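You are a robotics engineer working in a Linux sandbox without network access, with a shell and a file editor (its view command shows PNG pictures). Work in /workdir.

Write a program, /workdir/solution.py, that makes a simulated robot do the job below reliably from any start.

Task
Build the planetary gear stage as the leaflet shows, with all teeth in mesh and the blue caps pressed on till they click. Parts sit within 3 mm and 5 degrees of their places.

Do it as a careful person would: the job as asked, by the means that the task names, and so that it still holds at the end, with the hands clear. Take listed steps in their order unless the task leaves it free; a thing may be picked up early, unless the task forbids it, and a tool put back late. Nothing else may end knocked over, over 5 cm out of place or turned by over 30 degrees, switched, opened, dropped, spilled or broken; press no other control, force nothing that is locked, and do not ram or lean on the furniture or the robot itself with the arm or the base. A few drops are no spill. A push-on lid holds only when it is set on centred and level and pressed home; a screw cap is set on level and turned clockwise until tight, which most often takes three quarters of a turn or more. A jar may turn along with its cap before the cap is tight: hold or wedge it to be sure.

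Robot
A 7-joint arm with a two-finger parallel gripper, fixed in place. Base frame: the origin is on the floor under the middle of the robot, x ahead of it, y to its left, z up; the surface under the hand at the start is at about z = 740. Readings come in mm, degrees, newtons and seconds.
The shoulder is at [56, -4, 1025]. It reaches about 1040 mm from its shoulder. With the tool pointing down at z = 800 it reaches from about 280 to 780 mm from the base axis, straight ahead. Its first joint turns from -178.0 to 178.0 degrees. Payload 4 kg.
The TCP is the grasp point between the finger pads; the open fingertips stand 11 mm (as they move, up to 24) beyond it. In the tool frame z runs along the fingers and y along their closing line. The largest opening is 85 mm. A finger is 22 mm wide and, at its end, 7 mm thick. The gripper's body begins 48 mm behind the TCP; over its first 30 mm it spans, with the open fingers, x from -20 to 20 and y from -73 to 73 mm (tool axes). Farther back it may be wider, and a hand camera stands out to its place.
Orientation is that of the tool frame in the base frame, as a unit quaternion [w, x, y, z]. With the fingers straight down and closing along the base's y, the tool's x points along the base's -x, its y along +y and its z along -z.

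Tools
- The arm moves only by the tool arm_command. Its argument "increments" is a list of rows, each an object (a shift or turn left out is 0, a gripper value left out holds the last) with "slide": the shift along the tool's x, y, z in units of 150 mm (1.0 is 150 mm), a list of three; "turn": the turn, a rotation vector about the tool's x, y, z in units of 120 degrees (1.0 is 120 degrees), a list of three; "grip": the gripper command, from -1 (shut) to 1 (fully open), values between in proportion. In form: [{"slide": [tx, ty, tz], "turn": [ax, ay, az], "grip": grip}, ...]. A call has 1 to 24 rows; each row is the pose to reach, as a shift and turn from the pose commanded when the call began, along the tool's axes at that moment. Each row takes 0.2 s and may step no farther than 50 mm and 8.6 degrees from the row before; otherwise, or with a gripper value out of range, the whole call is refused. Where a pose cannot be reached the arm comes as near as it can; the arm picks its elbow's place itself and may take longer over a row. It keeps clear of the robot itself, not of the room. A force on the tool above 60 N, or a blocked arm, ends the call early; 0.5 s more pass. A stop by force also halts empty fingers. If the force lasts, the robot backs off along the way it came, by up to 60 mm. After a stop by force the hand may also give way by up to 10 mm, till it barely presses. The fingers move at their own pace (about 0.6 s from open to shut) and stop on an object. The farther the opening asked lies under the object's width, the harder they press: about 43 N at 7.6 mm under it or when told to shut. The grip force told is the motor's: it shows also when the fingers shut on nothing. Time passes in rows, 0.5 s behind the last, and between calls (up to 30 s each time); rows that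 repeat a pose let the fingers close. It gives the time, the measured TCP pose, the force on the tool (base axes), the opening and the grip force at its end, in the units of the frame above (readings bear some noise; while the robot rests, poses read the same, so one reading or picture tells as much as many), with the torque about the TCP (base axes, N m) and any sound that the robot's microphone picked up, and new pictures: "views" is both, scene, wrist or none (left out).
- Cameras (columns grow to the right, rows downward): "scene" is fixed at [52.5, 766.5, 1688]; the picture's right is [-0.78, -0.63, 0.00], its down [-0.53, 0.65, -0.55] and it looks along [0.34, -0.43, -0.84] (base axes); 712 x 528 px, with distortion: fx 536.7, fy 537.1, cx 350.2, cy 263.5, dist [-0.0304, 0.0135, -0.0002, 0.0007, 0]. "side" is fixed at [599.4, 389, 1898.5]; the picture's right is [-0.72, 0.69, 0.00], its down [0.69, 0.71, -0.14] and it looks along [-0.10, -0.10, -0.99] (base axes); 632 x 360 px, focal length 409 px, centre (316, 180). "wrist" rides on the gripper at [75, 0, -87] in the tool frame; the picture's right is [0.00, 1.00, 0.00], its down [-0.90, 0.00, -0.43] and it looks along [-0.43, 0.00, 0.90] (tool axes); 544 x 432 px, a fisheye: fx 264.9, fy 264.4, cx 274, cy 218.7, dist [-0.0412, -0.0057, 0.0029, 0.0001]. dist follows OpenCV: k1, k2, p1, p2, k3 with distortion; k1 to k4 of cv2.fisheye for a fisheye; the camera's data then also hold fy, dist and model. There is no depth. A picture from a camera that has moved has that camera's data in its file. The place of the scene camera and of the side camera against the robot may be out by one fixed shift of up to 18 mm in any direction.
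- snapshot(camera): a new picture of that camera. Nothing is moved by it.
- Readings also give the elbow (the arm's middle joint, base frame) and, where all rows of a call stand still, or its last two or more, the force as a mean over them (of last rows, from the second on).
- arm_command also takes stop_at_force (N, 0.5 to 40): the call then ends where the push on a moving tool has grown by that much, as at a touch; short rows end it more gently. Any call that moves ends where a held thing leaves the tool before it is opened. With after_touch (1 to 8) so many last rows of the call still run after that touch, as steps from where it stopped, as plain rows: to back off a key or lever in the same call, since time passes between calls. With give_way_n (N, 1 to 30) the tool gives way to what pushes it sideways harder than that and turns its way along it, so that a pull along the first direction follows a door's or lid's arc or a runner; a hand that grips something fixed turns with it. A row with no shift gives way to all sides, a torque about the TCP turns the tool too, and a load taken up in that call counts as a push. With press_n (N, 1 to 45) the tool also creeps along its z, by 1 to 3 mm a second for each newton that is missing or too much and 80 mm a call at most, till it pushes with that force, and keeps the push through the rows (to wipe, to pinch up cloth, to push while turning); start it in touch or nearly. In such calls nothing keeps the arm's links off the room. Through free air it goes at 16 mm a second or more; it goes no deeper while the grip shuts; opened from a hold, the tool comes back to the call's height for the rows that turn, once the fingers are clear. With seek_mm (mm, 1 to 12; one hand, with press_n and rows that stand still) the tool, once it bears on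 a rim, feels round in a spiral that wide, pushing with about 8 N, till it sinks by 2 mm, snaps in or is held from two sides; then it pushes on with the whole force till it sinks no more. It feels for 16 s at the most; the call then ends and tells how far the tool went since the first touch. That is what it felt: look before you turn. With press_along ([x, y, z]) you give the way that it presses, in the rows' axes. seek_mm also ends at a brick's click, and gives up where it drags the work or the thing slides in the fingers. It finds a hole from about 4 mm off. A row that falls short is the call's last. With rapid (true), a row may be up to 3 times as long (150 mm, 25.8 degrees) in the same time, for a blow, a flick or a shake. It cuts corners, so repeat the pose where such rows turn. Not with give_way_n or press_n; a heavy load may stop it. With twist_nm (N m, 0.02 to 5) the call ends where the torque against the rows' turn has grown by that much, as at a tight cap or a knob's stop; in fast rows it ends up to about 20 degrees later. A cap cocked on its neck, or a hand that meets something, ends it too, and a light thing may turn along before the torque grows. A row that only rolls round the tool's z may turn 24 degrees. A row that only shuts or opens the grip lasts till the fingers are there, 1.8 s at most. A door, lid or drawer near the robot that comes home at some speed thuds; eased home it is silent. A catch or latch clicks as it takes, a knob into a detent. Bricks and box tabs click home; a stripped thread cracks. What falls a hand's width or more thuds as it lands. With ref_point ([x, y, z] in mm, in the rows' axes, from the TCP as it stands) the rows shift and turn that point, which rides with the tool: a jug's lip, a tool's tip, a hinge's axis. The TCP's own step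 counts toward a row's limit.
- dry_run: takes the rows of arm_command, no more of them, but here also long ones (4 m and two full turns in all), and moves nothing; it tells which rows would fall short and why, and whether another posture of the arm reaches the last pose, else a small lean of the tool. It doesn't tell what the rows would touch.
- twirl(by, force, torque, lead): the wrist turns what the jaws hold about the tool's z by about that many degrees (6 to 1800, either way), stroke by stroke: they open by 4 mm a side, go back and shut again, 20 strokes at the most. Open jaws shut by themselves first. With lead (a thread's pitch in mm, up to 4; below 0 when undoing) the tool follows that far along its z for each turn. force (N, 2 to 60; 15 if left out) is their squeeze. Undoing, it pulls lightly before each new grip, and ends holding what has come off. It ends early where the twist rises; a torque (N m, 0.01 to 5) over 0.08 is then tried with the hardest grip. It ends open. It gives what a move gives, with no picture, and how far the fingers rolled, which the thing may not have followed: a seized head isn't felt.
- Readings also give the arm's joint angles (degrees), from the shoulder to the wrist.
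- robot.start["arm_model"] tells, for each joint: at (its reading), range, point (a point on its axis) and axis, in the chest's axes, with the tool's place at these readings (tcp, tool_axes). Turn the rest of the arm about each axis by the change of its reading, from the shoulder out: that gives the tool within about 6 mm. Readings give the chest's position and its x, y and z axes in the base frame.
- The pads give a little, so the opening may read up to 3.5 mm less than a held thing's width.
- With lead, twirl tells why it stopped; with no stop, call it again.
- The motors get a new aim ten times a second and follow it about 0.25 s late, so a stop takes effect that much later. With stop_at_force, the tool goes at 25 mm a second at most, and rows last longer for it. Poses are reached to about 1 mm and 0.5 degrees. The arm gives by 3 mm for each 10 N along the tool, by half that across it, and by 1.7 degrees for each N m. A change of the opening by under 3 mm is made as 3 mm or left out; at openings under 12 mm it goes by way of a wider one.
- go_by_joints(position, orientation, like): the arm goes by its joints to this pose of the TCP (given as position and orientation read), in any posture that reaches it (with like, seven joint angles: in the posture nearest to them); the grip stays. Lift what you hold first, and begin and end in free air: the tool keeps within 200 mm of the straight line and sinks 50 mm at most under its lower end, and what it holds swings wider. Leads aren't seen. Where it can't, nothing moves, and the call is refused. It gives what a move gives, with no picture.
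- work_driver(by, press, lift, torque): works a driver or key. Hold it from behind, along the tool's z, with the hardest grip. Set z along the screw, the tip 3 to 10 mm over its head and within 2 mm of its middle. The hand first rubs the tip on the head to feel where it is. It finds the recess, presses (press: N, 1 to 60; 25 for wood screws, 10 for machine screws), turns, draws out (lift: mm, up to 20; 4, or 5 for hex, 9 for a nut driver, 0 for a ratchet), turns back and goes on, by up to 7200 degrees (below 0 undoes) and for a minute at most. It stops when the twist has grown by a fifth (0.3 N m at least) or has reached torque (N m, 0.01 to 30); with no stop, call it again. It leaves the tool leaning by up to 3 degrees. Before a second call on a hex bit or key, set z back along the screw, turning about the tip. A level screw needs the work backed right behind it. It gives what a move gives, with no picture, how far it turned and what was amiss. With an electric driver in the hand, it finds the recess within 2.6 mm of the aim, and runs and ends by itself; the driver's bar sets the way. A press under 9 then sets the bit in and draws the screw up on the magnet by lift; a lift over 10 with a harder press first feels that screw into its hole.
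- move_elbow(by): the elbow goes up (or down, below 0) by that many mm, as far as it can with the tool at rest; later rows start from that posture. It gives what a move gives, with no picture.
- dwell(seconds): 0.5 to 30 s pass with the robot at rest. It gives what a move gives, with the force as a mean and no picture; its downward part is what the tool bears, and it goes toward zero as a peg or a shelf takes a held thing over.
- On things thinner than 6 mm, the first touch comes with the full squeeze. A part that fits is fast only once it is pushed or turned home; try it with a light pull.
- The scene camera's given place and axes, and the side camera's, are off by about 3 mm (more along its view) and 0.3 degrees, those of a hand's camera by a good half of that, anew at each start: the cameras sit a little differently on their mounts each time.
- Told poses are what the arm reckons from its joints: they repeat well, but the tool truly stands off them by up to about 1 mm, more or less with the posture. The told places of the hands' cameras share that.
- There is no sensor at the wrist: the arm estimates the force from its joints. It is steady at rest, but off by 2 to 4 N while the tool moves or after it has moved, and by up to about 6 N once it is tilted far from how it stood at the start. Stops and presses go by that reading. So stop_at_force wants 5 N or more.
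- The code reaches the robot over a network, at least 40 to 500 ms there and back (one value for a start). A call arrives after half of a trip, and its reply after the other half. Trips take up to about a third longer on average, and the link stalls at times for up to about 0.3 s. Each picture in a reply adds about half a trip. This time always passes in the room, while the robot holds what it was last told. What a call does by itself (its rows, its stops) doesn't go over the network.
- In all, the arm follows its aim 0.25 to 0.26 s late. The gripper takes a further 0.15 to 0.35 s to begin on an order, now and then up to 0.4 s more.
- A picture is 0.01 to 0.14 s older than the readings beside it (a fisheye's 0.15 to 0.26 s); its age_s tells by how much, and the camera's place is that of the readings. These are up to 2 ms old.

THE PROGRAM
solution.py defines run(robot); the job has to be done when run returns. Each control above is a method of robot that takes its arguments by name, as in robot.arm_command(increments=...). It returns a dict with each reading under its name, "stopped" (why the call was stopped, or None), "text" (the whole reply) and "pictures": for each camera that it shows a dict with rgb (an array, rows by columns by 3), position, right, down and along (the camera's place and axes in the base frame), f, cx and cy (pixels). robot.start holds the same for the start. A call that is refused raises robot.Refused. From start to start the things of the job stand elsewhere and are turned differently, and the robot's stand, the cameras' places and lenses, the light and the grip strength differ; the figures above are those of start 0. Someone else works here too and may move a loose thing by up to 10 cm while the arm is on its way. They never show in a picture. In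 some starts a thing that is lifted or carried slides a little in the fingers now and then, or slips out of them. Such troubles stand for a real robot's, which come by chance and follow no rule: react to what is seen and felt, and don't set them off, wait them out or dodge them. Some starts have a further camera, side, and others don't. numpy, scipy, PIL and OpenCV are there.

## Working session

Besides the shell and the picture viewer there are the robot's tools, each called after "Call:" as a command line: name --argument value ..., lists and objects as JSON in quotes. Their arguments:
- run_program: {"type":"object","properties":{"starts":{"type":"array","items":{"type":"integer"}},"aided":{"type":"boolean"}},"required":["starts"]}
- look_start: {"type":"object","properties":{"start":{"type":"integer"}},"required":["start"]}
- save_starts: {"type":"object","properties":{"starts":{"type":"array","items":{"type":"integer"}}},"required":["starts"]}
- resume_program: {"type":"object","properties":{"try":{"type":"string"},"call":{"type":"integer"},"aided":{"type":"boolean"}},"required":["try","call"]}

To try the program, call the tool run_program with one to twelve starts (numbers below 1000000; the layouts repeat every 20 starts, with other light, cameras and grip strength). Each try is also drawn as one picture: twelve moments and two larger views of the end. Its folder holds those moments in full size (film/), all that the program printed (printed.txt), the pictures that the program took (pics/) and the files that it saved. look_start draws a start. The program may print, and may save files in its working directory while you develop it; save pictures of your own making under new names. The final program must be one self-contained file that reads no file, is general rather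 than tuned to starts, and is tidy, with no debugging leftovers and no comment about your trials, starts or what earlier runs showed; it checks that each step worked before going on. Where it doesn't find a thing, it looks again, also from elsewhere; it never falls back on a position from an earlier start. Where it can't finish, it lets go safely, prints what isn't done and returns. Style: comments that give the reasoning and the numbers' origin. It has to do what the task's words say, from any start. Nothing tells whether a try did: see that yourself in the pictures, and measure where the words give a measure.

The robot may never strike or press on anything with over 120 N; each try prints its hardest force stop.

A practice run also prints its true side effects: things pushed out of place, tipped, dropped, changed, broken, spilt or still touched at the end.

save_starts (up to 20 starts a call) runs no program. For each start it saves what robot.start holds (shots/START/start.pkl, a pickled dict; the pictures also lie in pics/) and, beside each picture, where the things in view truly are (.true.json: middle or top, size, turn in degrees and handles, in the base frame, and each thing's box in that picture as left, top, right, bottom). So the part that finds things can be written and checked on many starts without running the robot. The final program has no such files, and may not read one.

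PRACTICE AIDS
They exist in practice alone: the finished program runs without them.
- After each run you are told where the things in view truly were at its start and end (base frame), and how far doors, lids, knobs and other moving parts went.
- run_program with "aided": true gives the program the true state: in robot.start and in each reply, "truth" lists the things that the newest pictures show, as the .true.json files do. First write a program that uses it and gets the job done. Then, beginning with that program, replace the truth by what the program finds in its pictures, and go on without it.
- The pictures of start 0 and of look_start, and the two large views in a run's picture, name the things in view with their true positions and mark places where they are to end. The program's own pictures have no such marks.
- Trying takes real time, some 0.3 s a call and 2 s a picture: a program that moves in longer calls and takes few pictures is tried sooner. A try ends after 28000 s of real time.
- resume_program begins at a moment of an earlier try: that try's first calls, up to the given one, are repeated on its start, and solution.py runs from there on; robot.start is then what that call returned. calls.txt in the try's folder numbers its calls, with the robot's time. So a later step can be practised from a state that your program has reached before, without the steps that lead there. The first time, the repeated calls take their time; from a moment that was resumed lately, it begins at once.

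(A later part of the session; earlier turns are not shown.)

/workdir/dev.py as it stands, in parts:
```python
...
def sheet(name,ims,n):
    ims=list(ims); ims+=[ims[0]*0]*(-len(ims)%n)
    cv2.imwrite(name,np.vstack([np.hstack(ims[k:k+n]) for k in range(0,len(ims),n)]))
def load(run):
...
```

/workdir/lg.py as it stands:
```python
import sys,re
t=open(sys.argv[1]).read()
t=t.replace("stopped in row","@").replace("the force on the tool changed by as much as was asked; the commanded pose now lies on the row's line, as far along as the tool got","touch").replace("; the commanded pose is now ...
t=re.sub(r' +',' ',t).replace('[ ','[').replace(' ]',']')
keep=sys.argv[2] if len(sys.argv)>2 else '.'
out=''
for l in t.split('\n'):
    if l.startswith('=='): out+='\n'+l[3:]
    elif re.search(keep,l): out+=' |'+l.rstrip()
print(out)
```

```bash
cd /workdir && python3 lg.py runs/010_start11/log.txt | cut -c1-1500; cat runs/010_start11/printed.txt | tail -30
```

```text
 |survey 10 bearing:1.00 bush:0.99 bush:0.99 bearing:0.98 star:0.98 plate:0.95 hub:0.94 bush:0.91 sun:0.91 planet:0.88 planet:0.86 planet:0.86 bush:0.85 planet:0.84 cap:0.83 cap:0.83 carrier:0.82 cap:0.82 cap:0.82 ring:0.64 |calib 0.85 [0.31 -1.44 2.24] [-0.24 0.11 0.05] [76.62 -0.04 -84.86] [-0.43 0. 0.9] [489.59 307.84 740.42] -33.47
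bearing 88.4 |take bearing range 415 room 15.1 heading 0 lean 0 | see bearing [1.04 -2.02 -0.] -0.0 0.95 0.96 | see bearing [-0.21 0.53 0.51] -0.0 1.00 0.89 | lower [0.1 -0.41 -0.85] [-0.7 0.8 -0.7] | fingers 0 34.8 32.1 [-0.2 0.3 -1.4] | in hand [0.01 -0.29 29.57] | free [-0.67 -0.94 0.8] [0.18 0.15 0.03] | held [-0.2 -0.94 0.] -0.1 0.87 0.78 | stack [0.22 0.07 0.] 0.02 0.81 | above [-0.08 -0.02 9.3] -0.05 [43.8, 46.0, 14.4, 88.3, -14.3, 47.6, -12.4] | lower [0.42 0.28 3.6] [-3.6 -0.7 4.7] | press [0.92 0.58 -0.9] [-5.4 -3.6 18.6] | fingers 41 40.8 0.0 [-2.2 -0.7 -0.5] | stack [-0.03 -0.55 -0.] -0.00 0.93 | inspect bearing [0.27 -0.2 -0.] 0.0 0.68 0.78
sun 114.1 |take sun range 481 room 54.8 heading 0 lean 0 | see sun [0.29 -0.14 -0.] 1.9 0.88 0.91 | see sun [-0.12 0.27 0.38] -0.1 0.98 0.91 | lower [0.33 0.27 0.1] [-2.3 1.1 -0.1] | fingers 0 14.4 32.2 [-2.1 1. 0.2] | in hand [-0.25 -0.09 76.2] |TRAVEL [490.02 307.41 934.27] [512.5 238.4 934.2] clock: 125.4 |position: [512.5, 238.4, 934.2] |orientation: [0.001, 0.994, 0.106, -0.001] |force: [-1.5, -0.3, 0.1] |wrist_torque: [0.05, -0.33, -0.05] |gripper_width: 0.0 |gripper_force: 25.7 |joint angles: [37.4, 33.1, 16.2, 83.0, -9.6, 65.4, -7.6] |elbow: [246.9, 136.1, 1376.1] |joints allow a turn about the tool's z of: [200.0, -240.0] |chest position: [0.0, 0.0, 1024.9] |chest axes: [[1.0, 0.0001, 0.0], [-0.0001, 1.0, 0.0], [0.0, 0.0, 1.0]] |heard: thud |@ 4: the held thing left the tool | free [2.14 1.67 1.] [-1.39 0.21 3.] | held [1.89 1.19 0.] -1.9 0.21 0.15 | stack [0.22 0.42 0.] -0.00 0.81 | above [0.06 -0.53 13.88] 0.05 [43.7, 41.4, 14.1, 85.9, -11.6, 54.1, -14.6] | lower [0.26 -0.03 -0.92] [-0.1 -0.5 -1.2] | press [-0.34 0.37 -33.22] [1.8 -0.5 0.3] | fingers 21 20.8 0.1 [1.7 -0.5 0.2] | stack [-0.07 -0.47 -0.] 0.06 0.89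 | inspect sun [0.78 2.16 -0.] 4.7 -0.08 0.18
bush 0 135.8 |take bush range 399 room 22.3 heading 0 lean 0 | see bush [1.46 -0.55 -0.] -0.0 0.86 0.71 | see bush [-0.39 0.29 0.42] -0.0 0.99 0.77 | lower [0.27 0.46 -0.44] [0.1 0.4 -0.6] | fingers 0 16.0 31.7 [-0.5 0. -0.7] | in hand [-0.44 0.34 37.26] | free [-0.39 -1.31 0.43] [-0.34 0.43 -0.03] | held [-0.29 -1.5 -0.] 0.0 0.91 0.92 | stack [0.07 0.53 -0.] -0.00 0.76 | above [0.31 0.38 49.32] 0.04 [45.9, 43.7, 24.7, 83.1, -20.1, 57.6, -49.9] | lower [0.51 -0.12 3.52] [-1.7 0.1 4.6] | press [0.71 -0.12 -6.08] [-1.7 -2. 14.6] | fingers 22 21.6 0.1 [-1. 1.7 -0.4] | stack [-0.53 -0.45 -0.] 0.03 0.68 | inspect sun [-0.47 1.2 -0.] -7.8 -0.08 0.21 | inspect bush [-0.24 0.4 -0.] 0.0 0.46 0.53
bush 1 162.1 |take bush range 571 room 35.4 heading 0 lean 0 | see bush [-0.95 -0.97 -0.] 0.0 0.82 0.70 | see bush [-0.14 0.86 0.05] -0.0 1.00 0.69 | lower [-0.32 0.24 -0.27] [-0.7 1.1 -1.5] | fingers 0 15.6 32.3 [-0.5 0.7 -1.3] | in hand [0.55 0.17 38.13] | free [0.92 -0.06 -0.61] [-0.22 0.95 0.02] | held [-0.1 -0.19 0.] -0.0 0.83 0.84 | stack [-0.19 0.65 0.] 0.00 0.78 | above [0.67 -0.31 48.95] -0.17 [37.6, 44.5, 1.8, 77.8, -1.6, 57.7, 21.0] | lower [-0.13 0.29 3.05] [-1.5 -0.2 5.8] | press [0.67 1.39 -4.65] [-5.5 -2.1 16.2] | fingers 22 21.6 0.0 [-0.8 0.1 -1.4] | stack [0.75 -0.44 -0.] -0.06 0.67 | inspect sun [-0.74 0.36 -0.] 12.2 -0.10 0.22 | inspect bush [-1.5 1.07 -0.] -0.0 0.36 0.37
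bush 2 188.7 |take bush range 695 room 21.8 heading 0 lean 0 | see bush [0.43 0.86 -0.] 0.0 0.87 0.77 | see bush [-0. -0.06 0.28] 0.0 0.99 0.88 | lower [0.22 0.05 -0.3] [-2.2 -0.5 -2.] | fingers 0 16.0 32.0 [-1.4 -0.6 -0.9] | in hand [-0.42 0.01 38.2] | free [-0.42 1.58 -0.65] [-0.3 0.29 -0.01] | held [-1.07 1.39 0.] 0.0 0.87 0.91 | stack [-0.77 0.31 0.] 0.01 0.71 | above [-0.32 -0.05 48.48] 0.07 [29.5, 40.7, -16.2, 88.3, 13.2, 52.8, 96.6] | lower [-0.42 -0.05 3.28] [-2.4 -0.9 5.9] | press [0.18 -0.05 -5.42] [-4.8 -1.3 14.5] | fingers 22 22.0 0.0 [-0.3 1. 0.] | stack [0.94 0.35 -0.] -0.06 0.63 | inspect sun [-0.56 -0.67 -0.] -13.4 -0.07 0.17 | inspect bush [-2.04 0.9 0.] -0.0 0.27 0.35
bush 3 218.5 |take bush range 785 room 60.7 heading 0 lean 16 | see bush [-0.94 1.6 -0.] 0.0 0.76 0.55 | see bush [0.18 0.17 -0.42] 0.0 0.95 0.74 | lower [-0.38 0.54 -1.] [-0.4 0.7 0.] | fingers 0 15.6 32.2 [-1.4 0. -0.7] | in hand [-2.79 0.42 34.99] |set down [690.43 -57.35 774.4] -39.42 | free [-1.76 -0.8 2.68] [-0.92 1.07 -0.26] | held [-0.49 -1.35 -0.14] 0.0 0.31 0.43 | lower [0.67 0.65 2.9] [-3.2 1.3 1.5] | fingers 26 25.6 0.0 [-1.3 1.4 -0.6] |take bush range 641 room 31.8 heading 0 lean 0 | see bush [-0.23 0.61 -0.] 0.0 0.82 0.68 | see bush [0.12 0.31 -0.28] 0.0 0.99 0.76 | lower [-0.02 -0.14 -0.54] [-1. 1. 0.8] | fingers 0 15.6 32.3 [-1.1 1.3 -1.2] | in hand [-0.07 -0.01 37.56] | free [-1.55 -0.36 -0.74] [-0.13 0.85 -0.1] | held [-2.55 -0.42 -0.01] 0.1 0.78 0.81 | stack [-0.45 -0.95 0.] -0.00 0.71 | above [0.16 0.53 48.93] 0.09 [62.3, 44.2, 47.7, 94.2, -37.2, 59.0, -125.9] | lower [0.26 0.43 2.63] [-2.2 -0.2 3.3] | press [0.76 1.43 -5.87] [-4.5 -0.9 15.3] | fingers 22 21.6 0.0 [-2.2 -0.5 -0.6] | stack [-0.23 0.05 -0.] 0.00 0.60 | inspect sun [-0.51 -0.49 -0.] 14.8 -0.07 0.19 | inspect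 bush [0.11 0.13 -0.] 0.0 0.48 0.47
planet 0 268.5 |take planet range 510 room 36.3 heading 1 lean 0 | see planet [-0.11 0.18 -0.] -1.0 0.94 0.96 | see planet [-0.44 0.27 -0.06] -0.0 0.93 0.83 | lower [-0.1 0. -0.08] [0.2 1.5 -1.4] | fingers 0 25.2 31.1 [-1.8 1.2 -0.1] | in hand [0.26 0.6 38.94] | free [-0.29 -1.03 -0.68] [-0.92 -0.05 0.28] | held [-0.74 -1.41 -0.] -0.9 0.73 0.76 | stack [0.43 0.47 0.] -0.01 0.71 | above [-0.18 0.52 43.45] -0.09 [45.4, 43.4, 23.6, 83.0, -19.0, 57.5, -49.9] | lower [0.42 0.82 2.85] [-2.6 1.6 4.1] | press [0.72 0.72 -1.45] [-5.5 -1.5 18.7] | fingers 32 31.6 0.0 [-3. 2.1 -0.1] | stack [-0.21 -0.6 -0.] 0.14 0.64 | inspect sun [1.38 -1.17 -0.] -8.6 -0.00 0.19 | inspect planet [0.28 0.44 0.] -1.5 0.68 0.74
planet 1 296.8 |take planet range 531 room 50.0 heading -3 lean 0 | see planet [-0.01 -0.95 -0.] 1.2 0.95 0.96 | see planet [-0.37 0.18 -0.05] 0.1 0.96 0.89 | lower [0.08 -0.63 -0.69] [-1.2 0.7 -1.5] | fingers 0 25.2 31.4 [-1.8 1. -0.5] | in hand [0.35 0.13 38.83] | free [1.35 0.26 -1.09] [0.05 0.5 0.78] | held [0.33 0.3 0.] -0.7 0.67 0.65 | stack [-0.06 0.9 0.] 0.06 0.77 | above [0.75 0.61 43.45] 0.12 [36.9, 44.5, -0.1, 77.6, 0.4, 57.9, 20.2] | lower [0.55 0.81 2.75] [-1.5 -1.6 2.9] | press [0.95 1.21 -1.55] [-3.7 -4.8 18.8] | fingers 32 31.6 0.1 [-0.2 -1.8 -0.7] | stack [0.81 -0.05 -0.] 0.17 0.63 | inspect sun [1.38 0.47 -0.] -9.4 0.09 0.29 | inspect planet [0.1 0.25 0.] 0.1 0.66 0.73 | inspect planet [0.33 0.15 0.] -1.0 0.69 0.75
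planet 2 324.5 |take planet range 653 room 27.4 heading 9 lean 0 | see planet [0.96 -0.14 -0.] -1.0 0.94 0.96 | see planet [-0.5 0.1 0.24] 0.1 0.96 0.85 | lower [0.62 0.12 0.21] [-1.2 1.4 -0.8] | fingers 0 25.6 31.6 [-0.8 2.3 0.7] | in hand [-0.51 -0.47 39.34] | free [-0.87 0.39 -0.88] [1.34 0.27 0.23] | held [-1.53 0.9 0.] 0.3 0.72 0.79 | stack [-0.91 -0.22 0.] -0.08 0.66 | above [-0.58 0.2 43.04] 0.04 [26.6, 41.4, -21.3, 88.1, 17.3, 53.6, 93.4] | lower [0.02 -0. 3.34] [-3.1 -1.4 5.3] | press [0.22 0.1 -1.96] [-5.2 -2.5 18.6] | fingers 32 31.6 0.1 [-0.3 1.3 -1.] | stack [0.89 0.22 -0.] -0.07 0.64 | inspect sun [-1.04 1.85 -0.] 8.4 0.01 0.23 | inspect planet [0.12 0.19 0.] 0.1 0.55 0.64 | inspect planet [0.36 0.29 0.] 0.4 0.74 0.82 | inspect planet [0.36 0.34 -0.] 5.6 0.69 0.78
planet 3 352.8 |take planet range 727 room 127.3 heading 0 lean 4 | see planet [2.05 -1.68 -0.] -0.5 0.94 0.97 | see planet [-0.68 0.17 0.] -0.1 0.97 0.81 | lower [-0.34 -0.2 0.57] [-1.3 1.5 -1.9] | fingers 0 44.0 30.9 [-1.5 2. -2.5] | in hand [0.01 0.15 24.94] |set down [200.76 622.53 764.88] -41.36 | free [0.09 0.69 -0.01] [-0.22 -0.91 -0.26] | held [0.38 0.59 0.03] 0.1 0.96 0.88 | lower [-1.06 0.37 3.62] [0.5 -1. 1.6] | fingers 54 54.4 0.1 [0.9 1.2 -2.6] |take planet range 640 room 112.2 heading -4 lean 0 | see planet [1.19 -0.81 -0.] 0.2 0.96 0.97 | see planet [-0.37 0.14 -0.48] 0.0 0.96 0.88 | lower [-0.24 0.22 -0.36] [-0.5 0.4 -2.2] | fingers 0 26.0 31.4 [-0.6 1.7 -2.] | in hand [-0.16 0.36 38.86] | free [-1.18 -0.42 -0.96] [-0.26 1.6 0.33] | held [-2.46 -0.49 0.] -0.2 0.68 0.73 | stack [-0.47 -0.71 0.] -0.01 0.69 | above [0.56 0. 42.32] 0.0 [59.7, 42.4, 42.7, 94.3, -33.3, 56.7, -128.6] | lower [0.56 0.3 2.62] [-2. -0.2 4.] | press [0.66 0.8 -1.58] [-5.5 -3.3 19.7] | fingers 32 32.0 0.1 [-0.8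 2. -2.5] | stack [-0.2 0.3 -0.] -0.19 0.65 | inspect sun [-1.21 0.88 -0.] -4.4 0.04 0.28 | inspect planet [0.08 0.24 0.] 0.1 0.70 0.76 | inspect planet [0.17 0.02 0.] -0.0 0.72 0.75 | inspect planet [0.42 0.12 0.] -0.1 0.57 0.61 | inspect planet [0.36 0.16 -0.] -0.5 0.66 0.71
ring 407.7 | ring phases [0. 2.67 -0.82 2.94] | ring phases [0. 2.67 -0.82 2.94] |take ring range 631 room 36.7 heading 3 lean 0 | see ring [0.14 -1.84 -0.] 0.4 0.84 0.92 | see ring [-0.46 0.23 -0.59] 0.1 0.91 0.90 | lower [0.41 -0.54 0.07] [-0.7 0.5 -0.8] | fingers 0 14.0 31.9 [-2.7 1.7 -1.2] | in hand [0.37 -58.94 29.68] | ring phases [0. 2.67 -0.82 2.94] | ring phases [0. 2.67 -0.82 2.94] | free [-3.32 -0.98 -0.44] [0.48 -1.39 1.81] | held [-2.64 -1.01 -0.01] -2.2 0.03 0.08 | stack [1.06 -0.09 -0.] -0.03 0.72 | ring phases [0. 2.67 -0.82 2.94] | above [0.51 0.07 42.8] 0.18 [33.4, 39.4, 6.3, 90.4, -4.7, 50.5, -13.7] | lower [0.71 -0.33 6.9] [-0.1 0.9 -0.5] @ 16: touch | SEEK [-3.39 -1.93 -6.3] @ 6: it sank and bears again, or is held from two sides | press [-3.19 -1.73 -6.4] [-5.8 -2. 20.9] | ring phases [0. 2.67 -0.82 2.94] | fingers 18 17.6 0.1 [-1.4 2.4 0.7] | ring phases [0. 2.67 -0.82 2.94] | stack [-0.88 0.41 -0.] 0.05 0.66 | inspect sun [-1.29 -0.02 -0.] -5.2 0.06 0.20 | inspect planet [0.11 0.24 0.] 0.1 0.67 0.72 | inspect planet [0.1 0.11 0.] 0.0 0.73 0.80 | inspect planet [0.26 0.17 0.] 0.0 0.60 0.68 | inspect planet [0.1 0.24 -0.] 0.9 0.55 0.62 | inspect ring [-2.7 -0.92 0.] -3.9 0.22 0.22
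plate 448.7 |take plate range 395 room 24.0 heading 14 lean 0 | see plate [0.69 0.85 -0.] 1.5 0.98 0.99 | see plate [-0.33 0.13 -0.24] -0.0 0.95 0.92 | lower [0.17 -0.09 -0.17] [0.4 0.8 -0.4] | fingers 0 44.0 31.4 [-2.1 2.4 -1.8] | in hand [0.18 0.43 29.92] | free [0.3 -0.9 0.23] [-0.36 -0.49 -0.14] | held [0.38 -0.89 0.] -0.0 0.70 0.70 | stack [0.08 0.25 -0.] 0.06 0.40 | above [0.1 -0.07 41.55] -0.12 [38.3, 39.4, 5.0, 85.0, -4.0, 55.6, -20.6] | lower [0.6 0.23 2.45] [-2.5 0.4 2.5] | press [0.9 0.23 -3.05] [-4.6 -3.5 18.9] | fingers 50 50.4 0.1 [-0.2 0.1 0.3] | stack [0.01 -0.62 -0.] 0.02 0.44 | inspect plate [-0. 0.14 -0.] 2.0 0.87 0.82
cap 0 477.3 |take cap range 728 room 14.4 heading 0 lean 7 | see cap [-0.9 -1.58 0.] -0.0 0.89 0.93 | see cap [0.03 0.13 -0.4] 0.0 0.75 0.90 | lower [-0.16 0.04 -0.75] [0.5 1.5 -1.7] | fingers 0 17.6 32.2 [-0.5 -0.3 -1.3] | in hand [0.11 0.18 25.99] |set down [634.15 162.6 765.79] -40.45 | free [0.42 -0.74 -1.31] [-0.36 0.21 -0.02] | held [-0.51 -0.75 -0.07] -0.0 0.47 0.72 | lower [-0.05 -0.1 2.51] [-2. -0.9 2.6] | fingers 28 27.6 0.2 [-2.1 -1.7 3.3] |take cap range 600 room 27.4 heading 0 lean 0 | see cap [0.64 -0.36 0.] -0.0 0.88 0.93 | see cap [-0.1 0.25 0.46] -0.0 0.75 0.91 | lower [-0.33 0.63 -0.55] [-1.5 0. -1.1] | fingers 0 17.6 32.0 [-0.3 -0.3 -1.7] | in hand [0.13 0.22 27.42] | free [-0.66 -1.36 -0.87] [0.24 -0.97 0.01] | held [-1.11 -1.35 -0.] -0.0 0.40 0.52 | stack [0.04 0.11 0.] -0.05 0.40 | above [-0.61 0.47 11.66] -0.09 [40.8, 43.6, 15.2, 83.4, -12.7, 54.7, -55.8] | lower [0.09 -0.93 4.06] [-3.4 -2.8 6.6] | press [0.19 -1.63 -4.24] [-8.5 -8.6 31.6] ['heard=snap'] | fingers 24 24.4 0.1 [-0.9 0.3 -0.3] | stack [-0.31 0.1 -0.] 0.09 0.53 | inspect cap [-0.26 0.08 -0.] 0.0 0.83 0.71
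cap 1 524.3 |take cap range 586 room 46.4 heading 0 lean 0 | see cap [0.08 -0.2 0.] 0.0 0.88 0.92 | see cap [-0.04 0.25 -0.05] -0.0 0.75 0.91 | lower [-0.63 -0.47 -0.54] [-1.6 0.5 -2.] | fingers 0 17.6 32.0 [-1.5 0.6 -1.8] | in hand [0.69 -0.32 27.23] | free [0.53 0.08 -1.24] [0.21 -0.8 0.01] | held [-0.23 0.12 0.] -0.0 0.47 0.59 | stack [-0.2 0.54 0.] -0.02 0.42 | above [-0.26 -0.34 11.65] 0.05 [33.4, 45.8, -6.2, 77.9, 5.3, 56.8, 16.0] | lower [0.04 0.06 3.85] [-2.1 -0.3 5.1] | press [0.44 1.06 -3.95] [-9.6 -3.9 31.2] ['heard=snap'] | fingers 24 24.4 0.0 [-1.6 1.7 -3.7] | stack [0.53 -0.15 -0.] 0.02 0.54 | inspect cap [-0.13 -0.16 -0.] -0.0 0.79 0.75
cap 2 549.4 |take cap range 590 room 30.1 heading 0 lean 0 | see cap [-0.43 -1.26 0.] -0.0 0.89 0.93 | see cap [-0. 0.1 0.06] 0.0 0.73 0.91 | lower [-0.12 -0.5 0.05] [-0.8 0.9 0.] | fingers 0 17.6 31.6 [-0.8 1.2 -0.4] | in hand [0.17 -0.5 27.62] | free [-1.26 1.14 -1.13] [1.33 -0.38 0.01] | held [-2.02 1.46 0.] -0.0 0.34 0.40 | stack [-0.66 -0.08 0.] -0.00 0.41 | above [0.43 0.61 11.56] -0.27 [23.1, 44.1, -27.5, 87.8, 23.5, 53.8, 88.4] | lower [-1.87 -0.09 2.36] [-6.4 -3.5 5.9] ['heard=snap'] | press [-1.67 -0.89 -4.44] [-12.1 -8. 31.5] | fingers 24 23.6 0.1 [-0.7 0.7 -1.5] | stack [0.67 0.27 -0.] 0.04 0.53 | inspect cap [0.11 -0.05 -0.] -0.0 0.82 0.74
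cap 3 577.9 |take cap range 681 room 80.8 heading 0 lean 0 | see cap [-1.34 0. 0.] 0.0 0.89 0.94 | see cap [0.01 0.02 -0.12] -0.0 0.73 0.90 | lower [-0.29 -0.19 0.13] [-1.1 0.8 -0.3] | fingers 0 17.6 32.1 [-1.2 0.8 -0.4] | in hand [0.3 -0.34 27.7] | free [-3.14 -0.51 0.87] [-0.54 0.26 0.01] | held [-2.55 -0.72 -0.01] -0.0 0.33 0.55 | stack [-0.25 -0.9 0.] 0.01 0.46 | above [0.36 -0.71 12.08] 0.27 [55.7, 41.8, 35.4, 94.0, -28.7, 53.7, -132.8] | lower [-1.04 -1.31 3.48] [-3.6 -1.2 6.8] | press [-0.84 -0.61 -4.42] [-9.8 -3.8 32.3] ['heard=snap'] | fingers 24 23.6 0.0 [1.2 1.7 -2.6] | stack [-0.33 0.18 -0.] -0.07 0.55 | inspect cap [0.08 0.1 -0.] 0.0 0.83 0.73
bearing 607.9 |take bearing range 668 room 23.0 heading 0 lean 0 | see bearing [-0.11 0.49 -0.] 0.0 0.92 0.88 | see bearing [-0.51 0.86 -0.05] -0.0 1.00 0.76 | lower [0.35 -0.15 0.] [-0.1 1. -2.1] | fingers 0 34.8 31.7 [-0.5 0.5 -2.9] | in hand [0.14 -0.17 29.03] | free [-0.85 -0.79 0.09] [-0.21 -0.34 0.08] | held [-0.72 -0.82 -0.] -0.1 1.00 0.94 | stack [0.4 0.5 -0.] -0.01 0.47 | above [-0.08 -0.31 28.95] -0.17 [35.8, 39.6, 0.7, 84.8, -0.6, 55.4, -23.4] | lower [-0.28 -0.11 2.25] [-4. 1.2 3.2] | press [-0.18 -0.01 -0.85] [-8.6 -2.4 20.2] | fingers 41 40.8 0.2 [-2.2 2.2 -1.2] | stack [0.29 -0.26 -0.] -0.02 0.53 | inspect bearing [0.41 0.27 -0.] 0.0 0.65 0.64
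hub 634.2 |take hub range 694 room 44.0 heading 0 lean 0 | see hub [0.35 -0.67 0.] -1.0 0.94 0.89 | see hub [-0.44 0.57 0.27] -0.5 0.79 0.69 | lower [-0.21 0. -0.84] [-0.1 0.9 -0.8] | fingers 0 40.0 31.7 [-0.5 0.2 0.8] | in hand [-0.13 0.59 28.71] | free [-0.48 -0.98 0.04] [-0.62 0.09 -1.72] | held [-0.47 -1.16 -0.] 1.5 0.59 0.52 | stack [-0.23 0.2 -0.] 0.07 0.43 | above [-0.23 -0.02 17.47] 0.19 [35.0, 39.7, -0.7, 84.9, 0.6, 55.2, -24.1] | lower [-0.13 -0.22 1.97] [-1.2 1.2 2.] | press [1.37 0.08 -7.83] [-2.9 -1.4 13.] | fingers 46 46.0 0.1 [-1.8 1.4 -0.7] | stack [-0.09 -0.38 -0.] -0.04 0.52 | inspect hub [0.09 -0.9 -0.] 0.5 0.73 0.68
star 659.9 |take star range 693 room 28.3 heading 8 lean 0 | see star [-0.07 -0.92 0.] 0.6 0.98 0.94 | see star [-0.16 0.41 0.12] 0.2 0.96 0.90 | lower [0. -0.02 -0.68] [0.1 1. -1.8] | fingers 0 39.6 31.9 [-0.2 1. -1.9] | in hand [0.02 -0.07 25.96] | free [0.4 -0.59 -0.55] [-0.5 1.5 -0.62] | held [-0.32 -0.71 0.] 0.5 0.84 0.87 | stack [0.28 0.27 -0.] 0.04 0.43 | above [-0.27 -0.22 15.02] -0.04 [34.4, 38.9, -1.6, 84.0, 1.1, 56.9, -21.6] | lower [0.83 -0.32 7.92] [-0.8 1.1 -3.] @ 7: touch | SEEK [-1.07 -3.02 -1.78] | press [-1.07 -2.82 -5.68] [-0.8 -1.9 17.8] | fingers 46 46.4 0.1 [-0.5 0.8 -0.3] | stack [0.15 -0.25 -0.] -0.05 0.49 | inspect star [-0.12 -2.89 -0.] 0.5 0.90 0.87
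```

View /workdir/runs/010_start11/film.png

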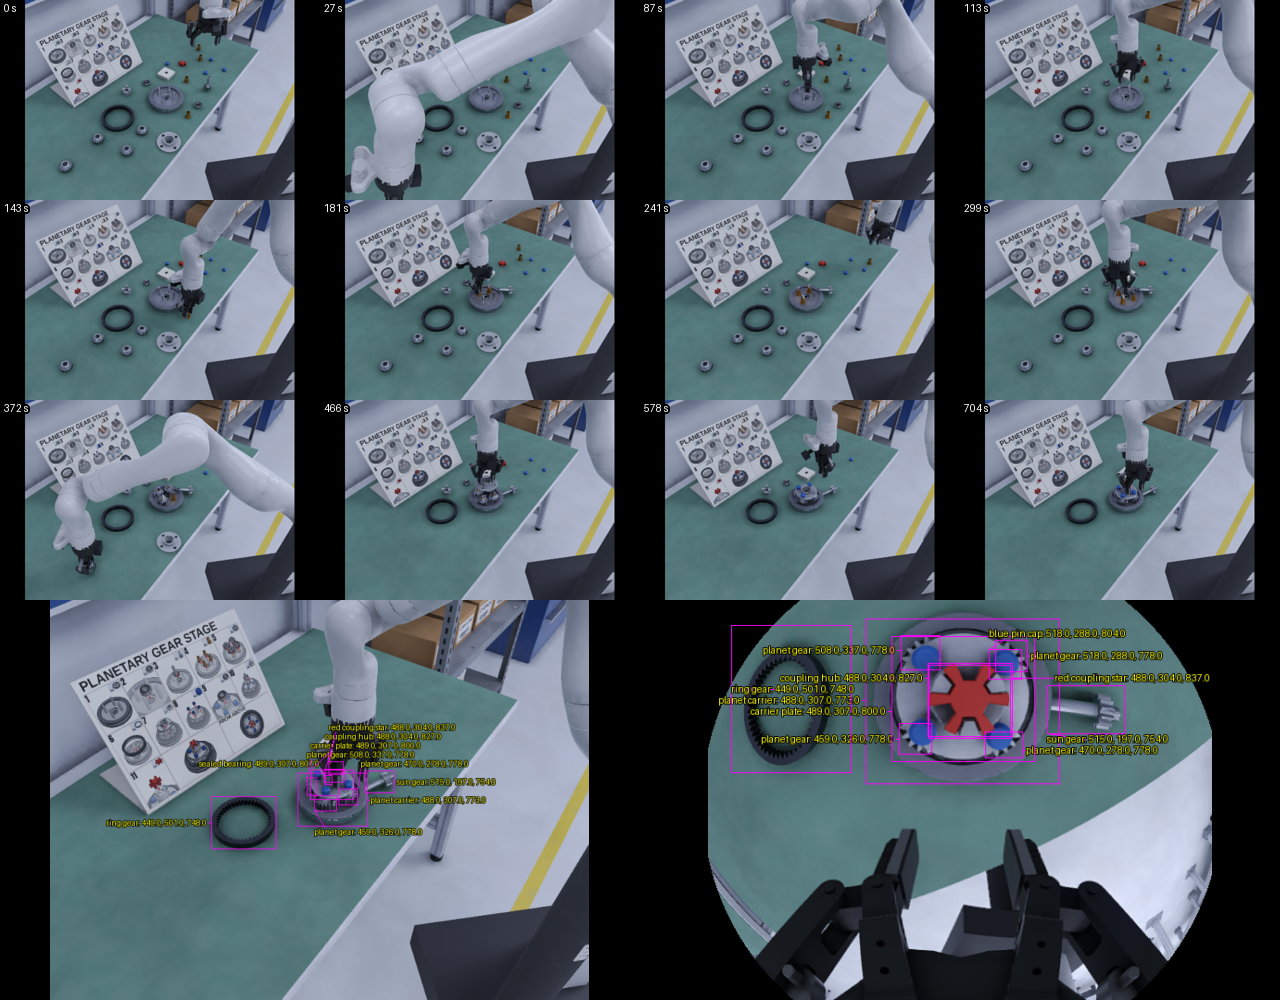

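```bash
cd /workdir && head -c 1500 runs/010_start11/calls.txt; echo; awk '$0 ~ /./' runs/010_start11/calls.txt | wc -l; ls runs/010_start11 runs/010_start11/pics | head -30; cat runs/010_start11/printed.txt; ls runs
```

```text
1 8.1 s go_by_joints
2 9.6 s arm_command
3 12.5 s arm_command
4 15.6 s arm_command
5 18.4 s arm_command
6 21.0 s arm_command
7 23.7 s arm_command
8 26.7 s arm_command
9 29.2 s arm_command
10 34.4 s arm_command
11 37.0 s arm_command
12 70.3 s arm_command
13 75.1 s arm_command
14 76.9 s arm_command
15 81.7 s arm_command
16 86.5 s arm_command
17 88.4 s arm_command
18 90.5 s arm_command
19 94.9 s arm_command
20 97.0 s arm_command
21 98.5 s arm_command
22 100.2 s arm_command
23 101.5 s arm_command
24 102.9 s arm_command
25 104.6 s arm_command
26 105.7 s arm_command
27 107.4 s arm_command
28 109.0 s arm_command
29 111.3 s arm_command
30 112.7 s arm_command
31 114.1 s arm_command
32 115.2 s arm_command
33 117.3 s arm_command
34 119.2 s arm_command
35 121.5 s arm_command
36 122.7 s arm_command
37 124.0 s arm_command
38 125.4 s arm_command
39 127.1 s arm_command
40 128.3 s arm_command
41 130.2 s arm_command
42 131.8 s arm_command
43 133.2 s arm_command
44 134.4 s arm_command
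45 135.8 s arm_command
46 137.2 s arm_command
47 139.1 s arm_command
48 141.1 s arm_command
49 143.0 s arm_command
50 144.2 s arm_command
51 145.5 s arm_command
52 148.2 s arm_command
53 149.4 s arm_command
54 150.7 s arm_command
55 154.9 s arm_command
56 156.6 s arm_command
57 159.2 s arm_command
58 160.4 s arm_command
59 162.1 s arm_command
60 163.6 s arm_command
61 166.3 s arm_command
62 168.3 s arm_command
63 170.2 s arm_command
64 171.4 s arm_command
65 172.7 s arm_command
66 174.5 s arm_command
67 175.8 s ar
319
runs/010_start11:
calls.txt
film
film.png
kept.pkl
log.txt
pics
printed.txt
solution.py

runs/010_start11/pics:
000_scene.json
000_scene.png
000_side.json
000_side.png
000_wrist.json
000_wrist.png
003_wrist.json
003_wrist.png
004_wrist.json
004_wrist.png
005_wrist.json
005_wrist.png
007_wrist.json
007_wrist.png
008_wrist.json
008_wrist.png
010_wrist.json
010_wrist.png
011_wrist.json
002_start0
003_start0
004_start0
005_start7
006_start0
007_start0
007_start1
007_start13
007_start15
007_start2
007_start5
007_start6
007_start7
008_start14
008_start4
008_start8
009_start10
009_start11
009_start15
009_start17
009_start18
009_start2
010_start11
010_start14
010_start16
010_start17
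010_start4
010_start8
```

```bash
cd /workdir && export OMP_NUM_THREADS=1 OPENBLAS_NUM_THREADS=1 && cat > t1.py <<'E'
from dev import *
V=load('010_start11')
ims=[]
for i,v in enumerate(V):
    if v.parts[0].kind in('ring',) and v.tag in('pick','held','seek','seated'):
        print(i,v.tag,v.opening)
        ims.append(v.rgb[...,::-1].astype(np.uint8))
sheet('v/a.png',ims,3)
E
python3 t1.py
```

```text
62 pick 24.4
63 pick 24.4
64 held 0.0
65 seek 0.0
66 seated 0.0
```

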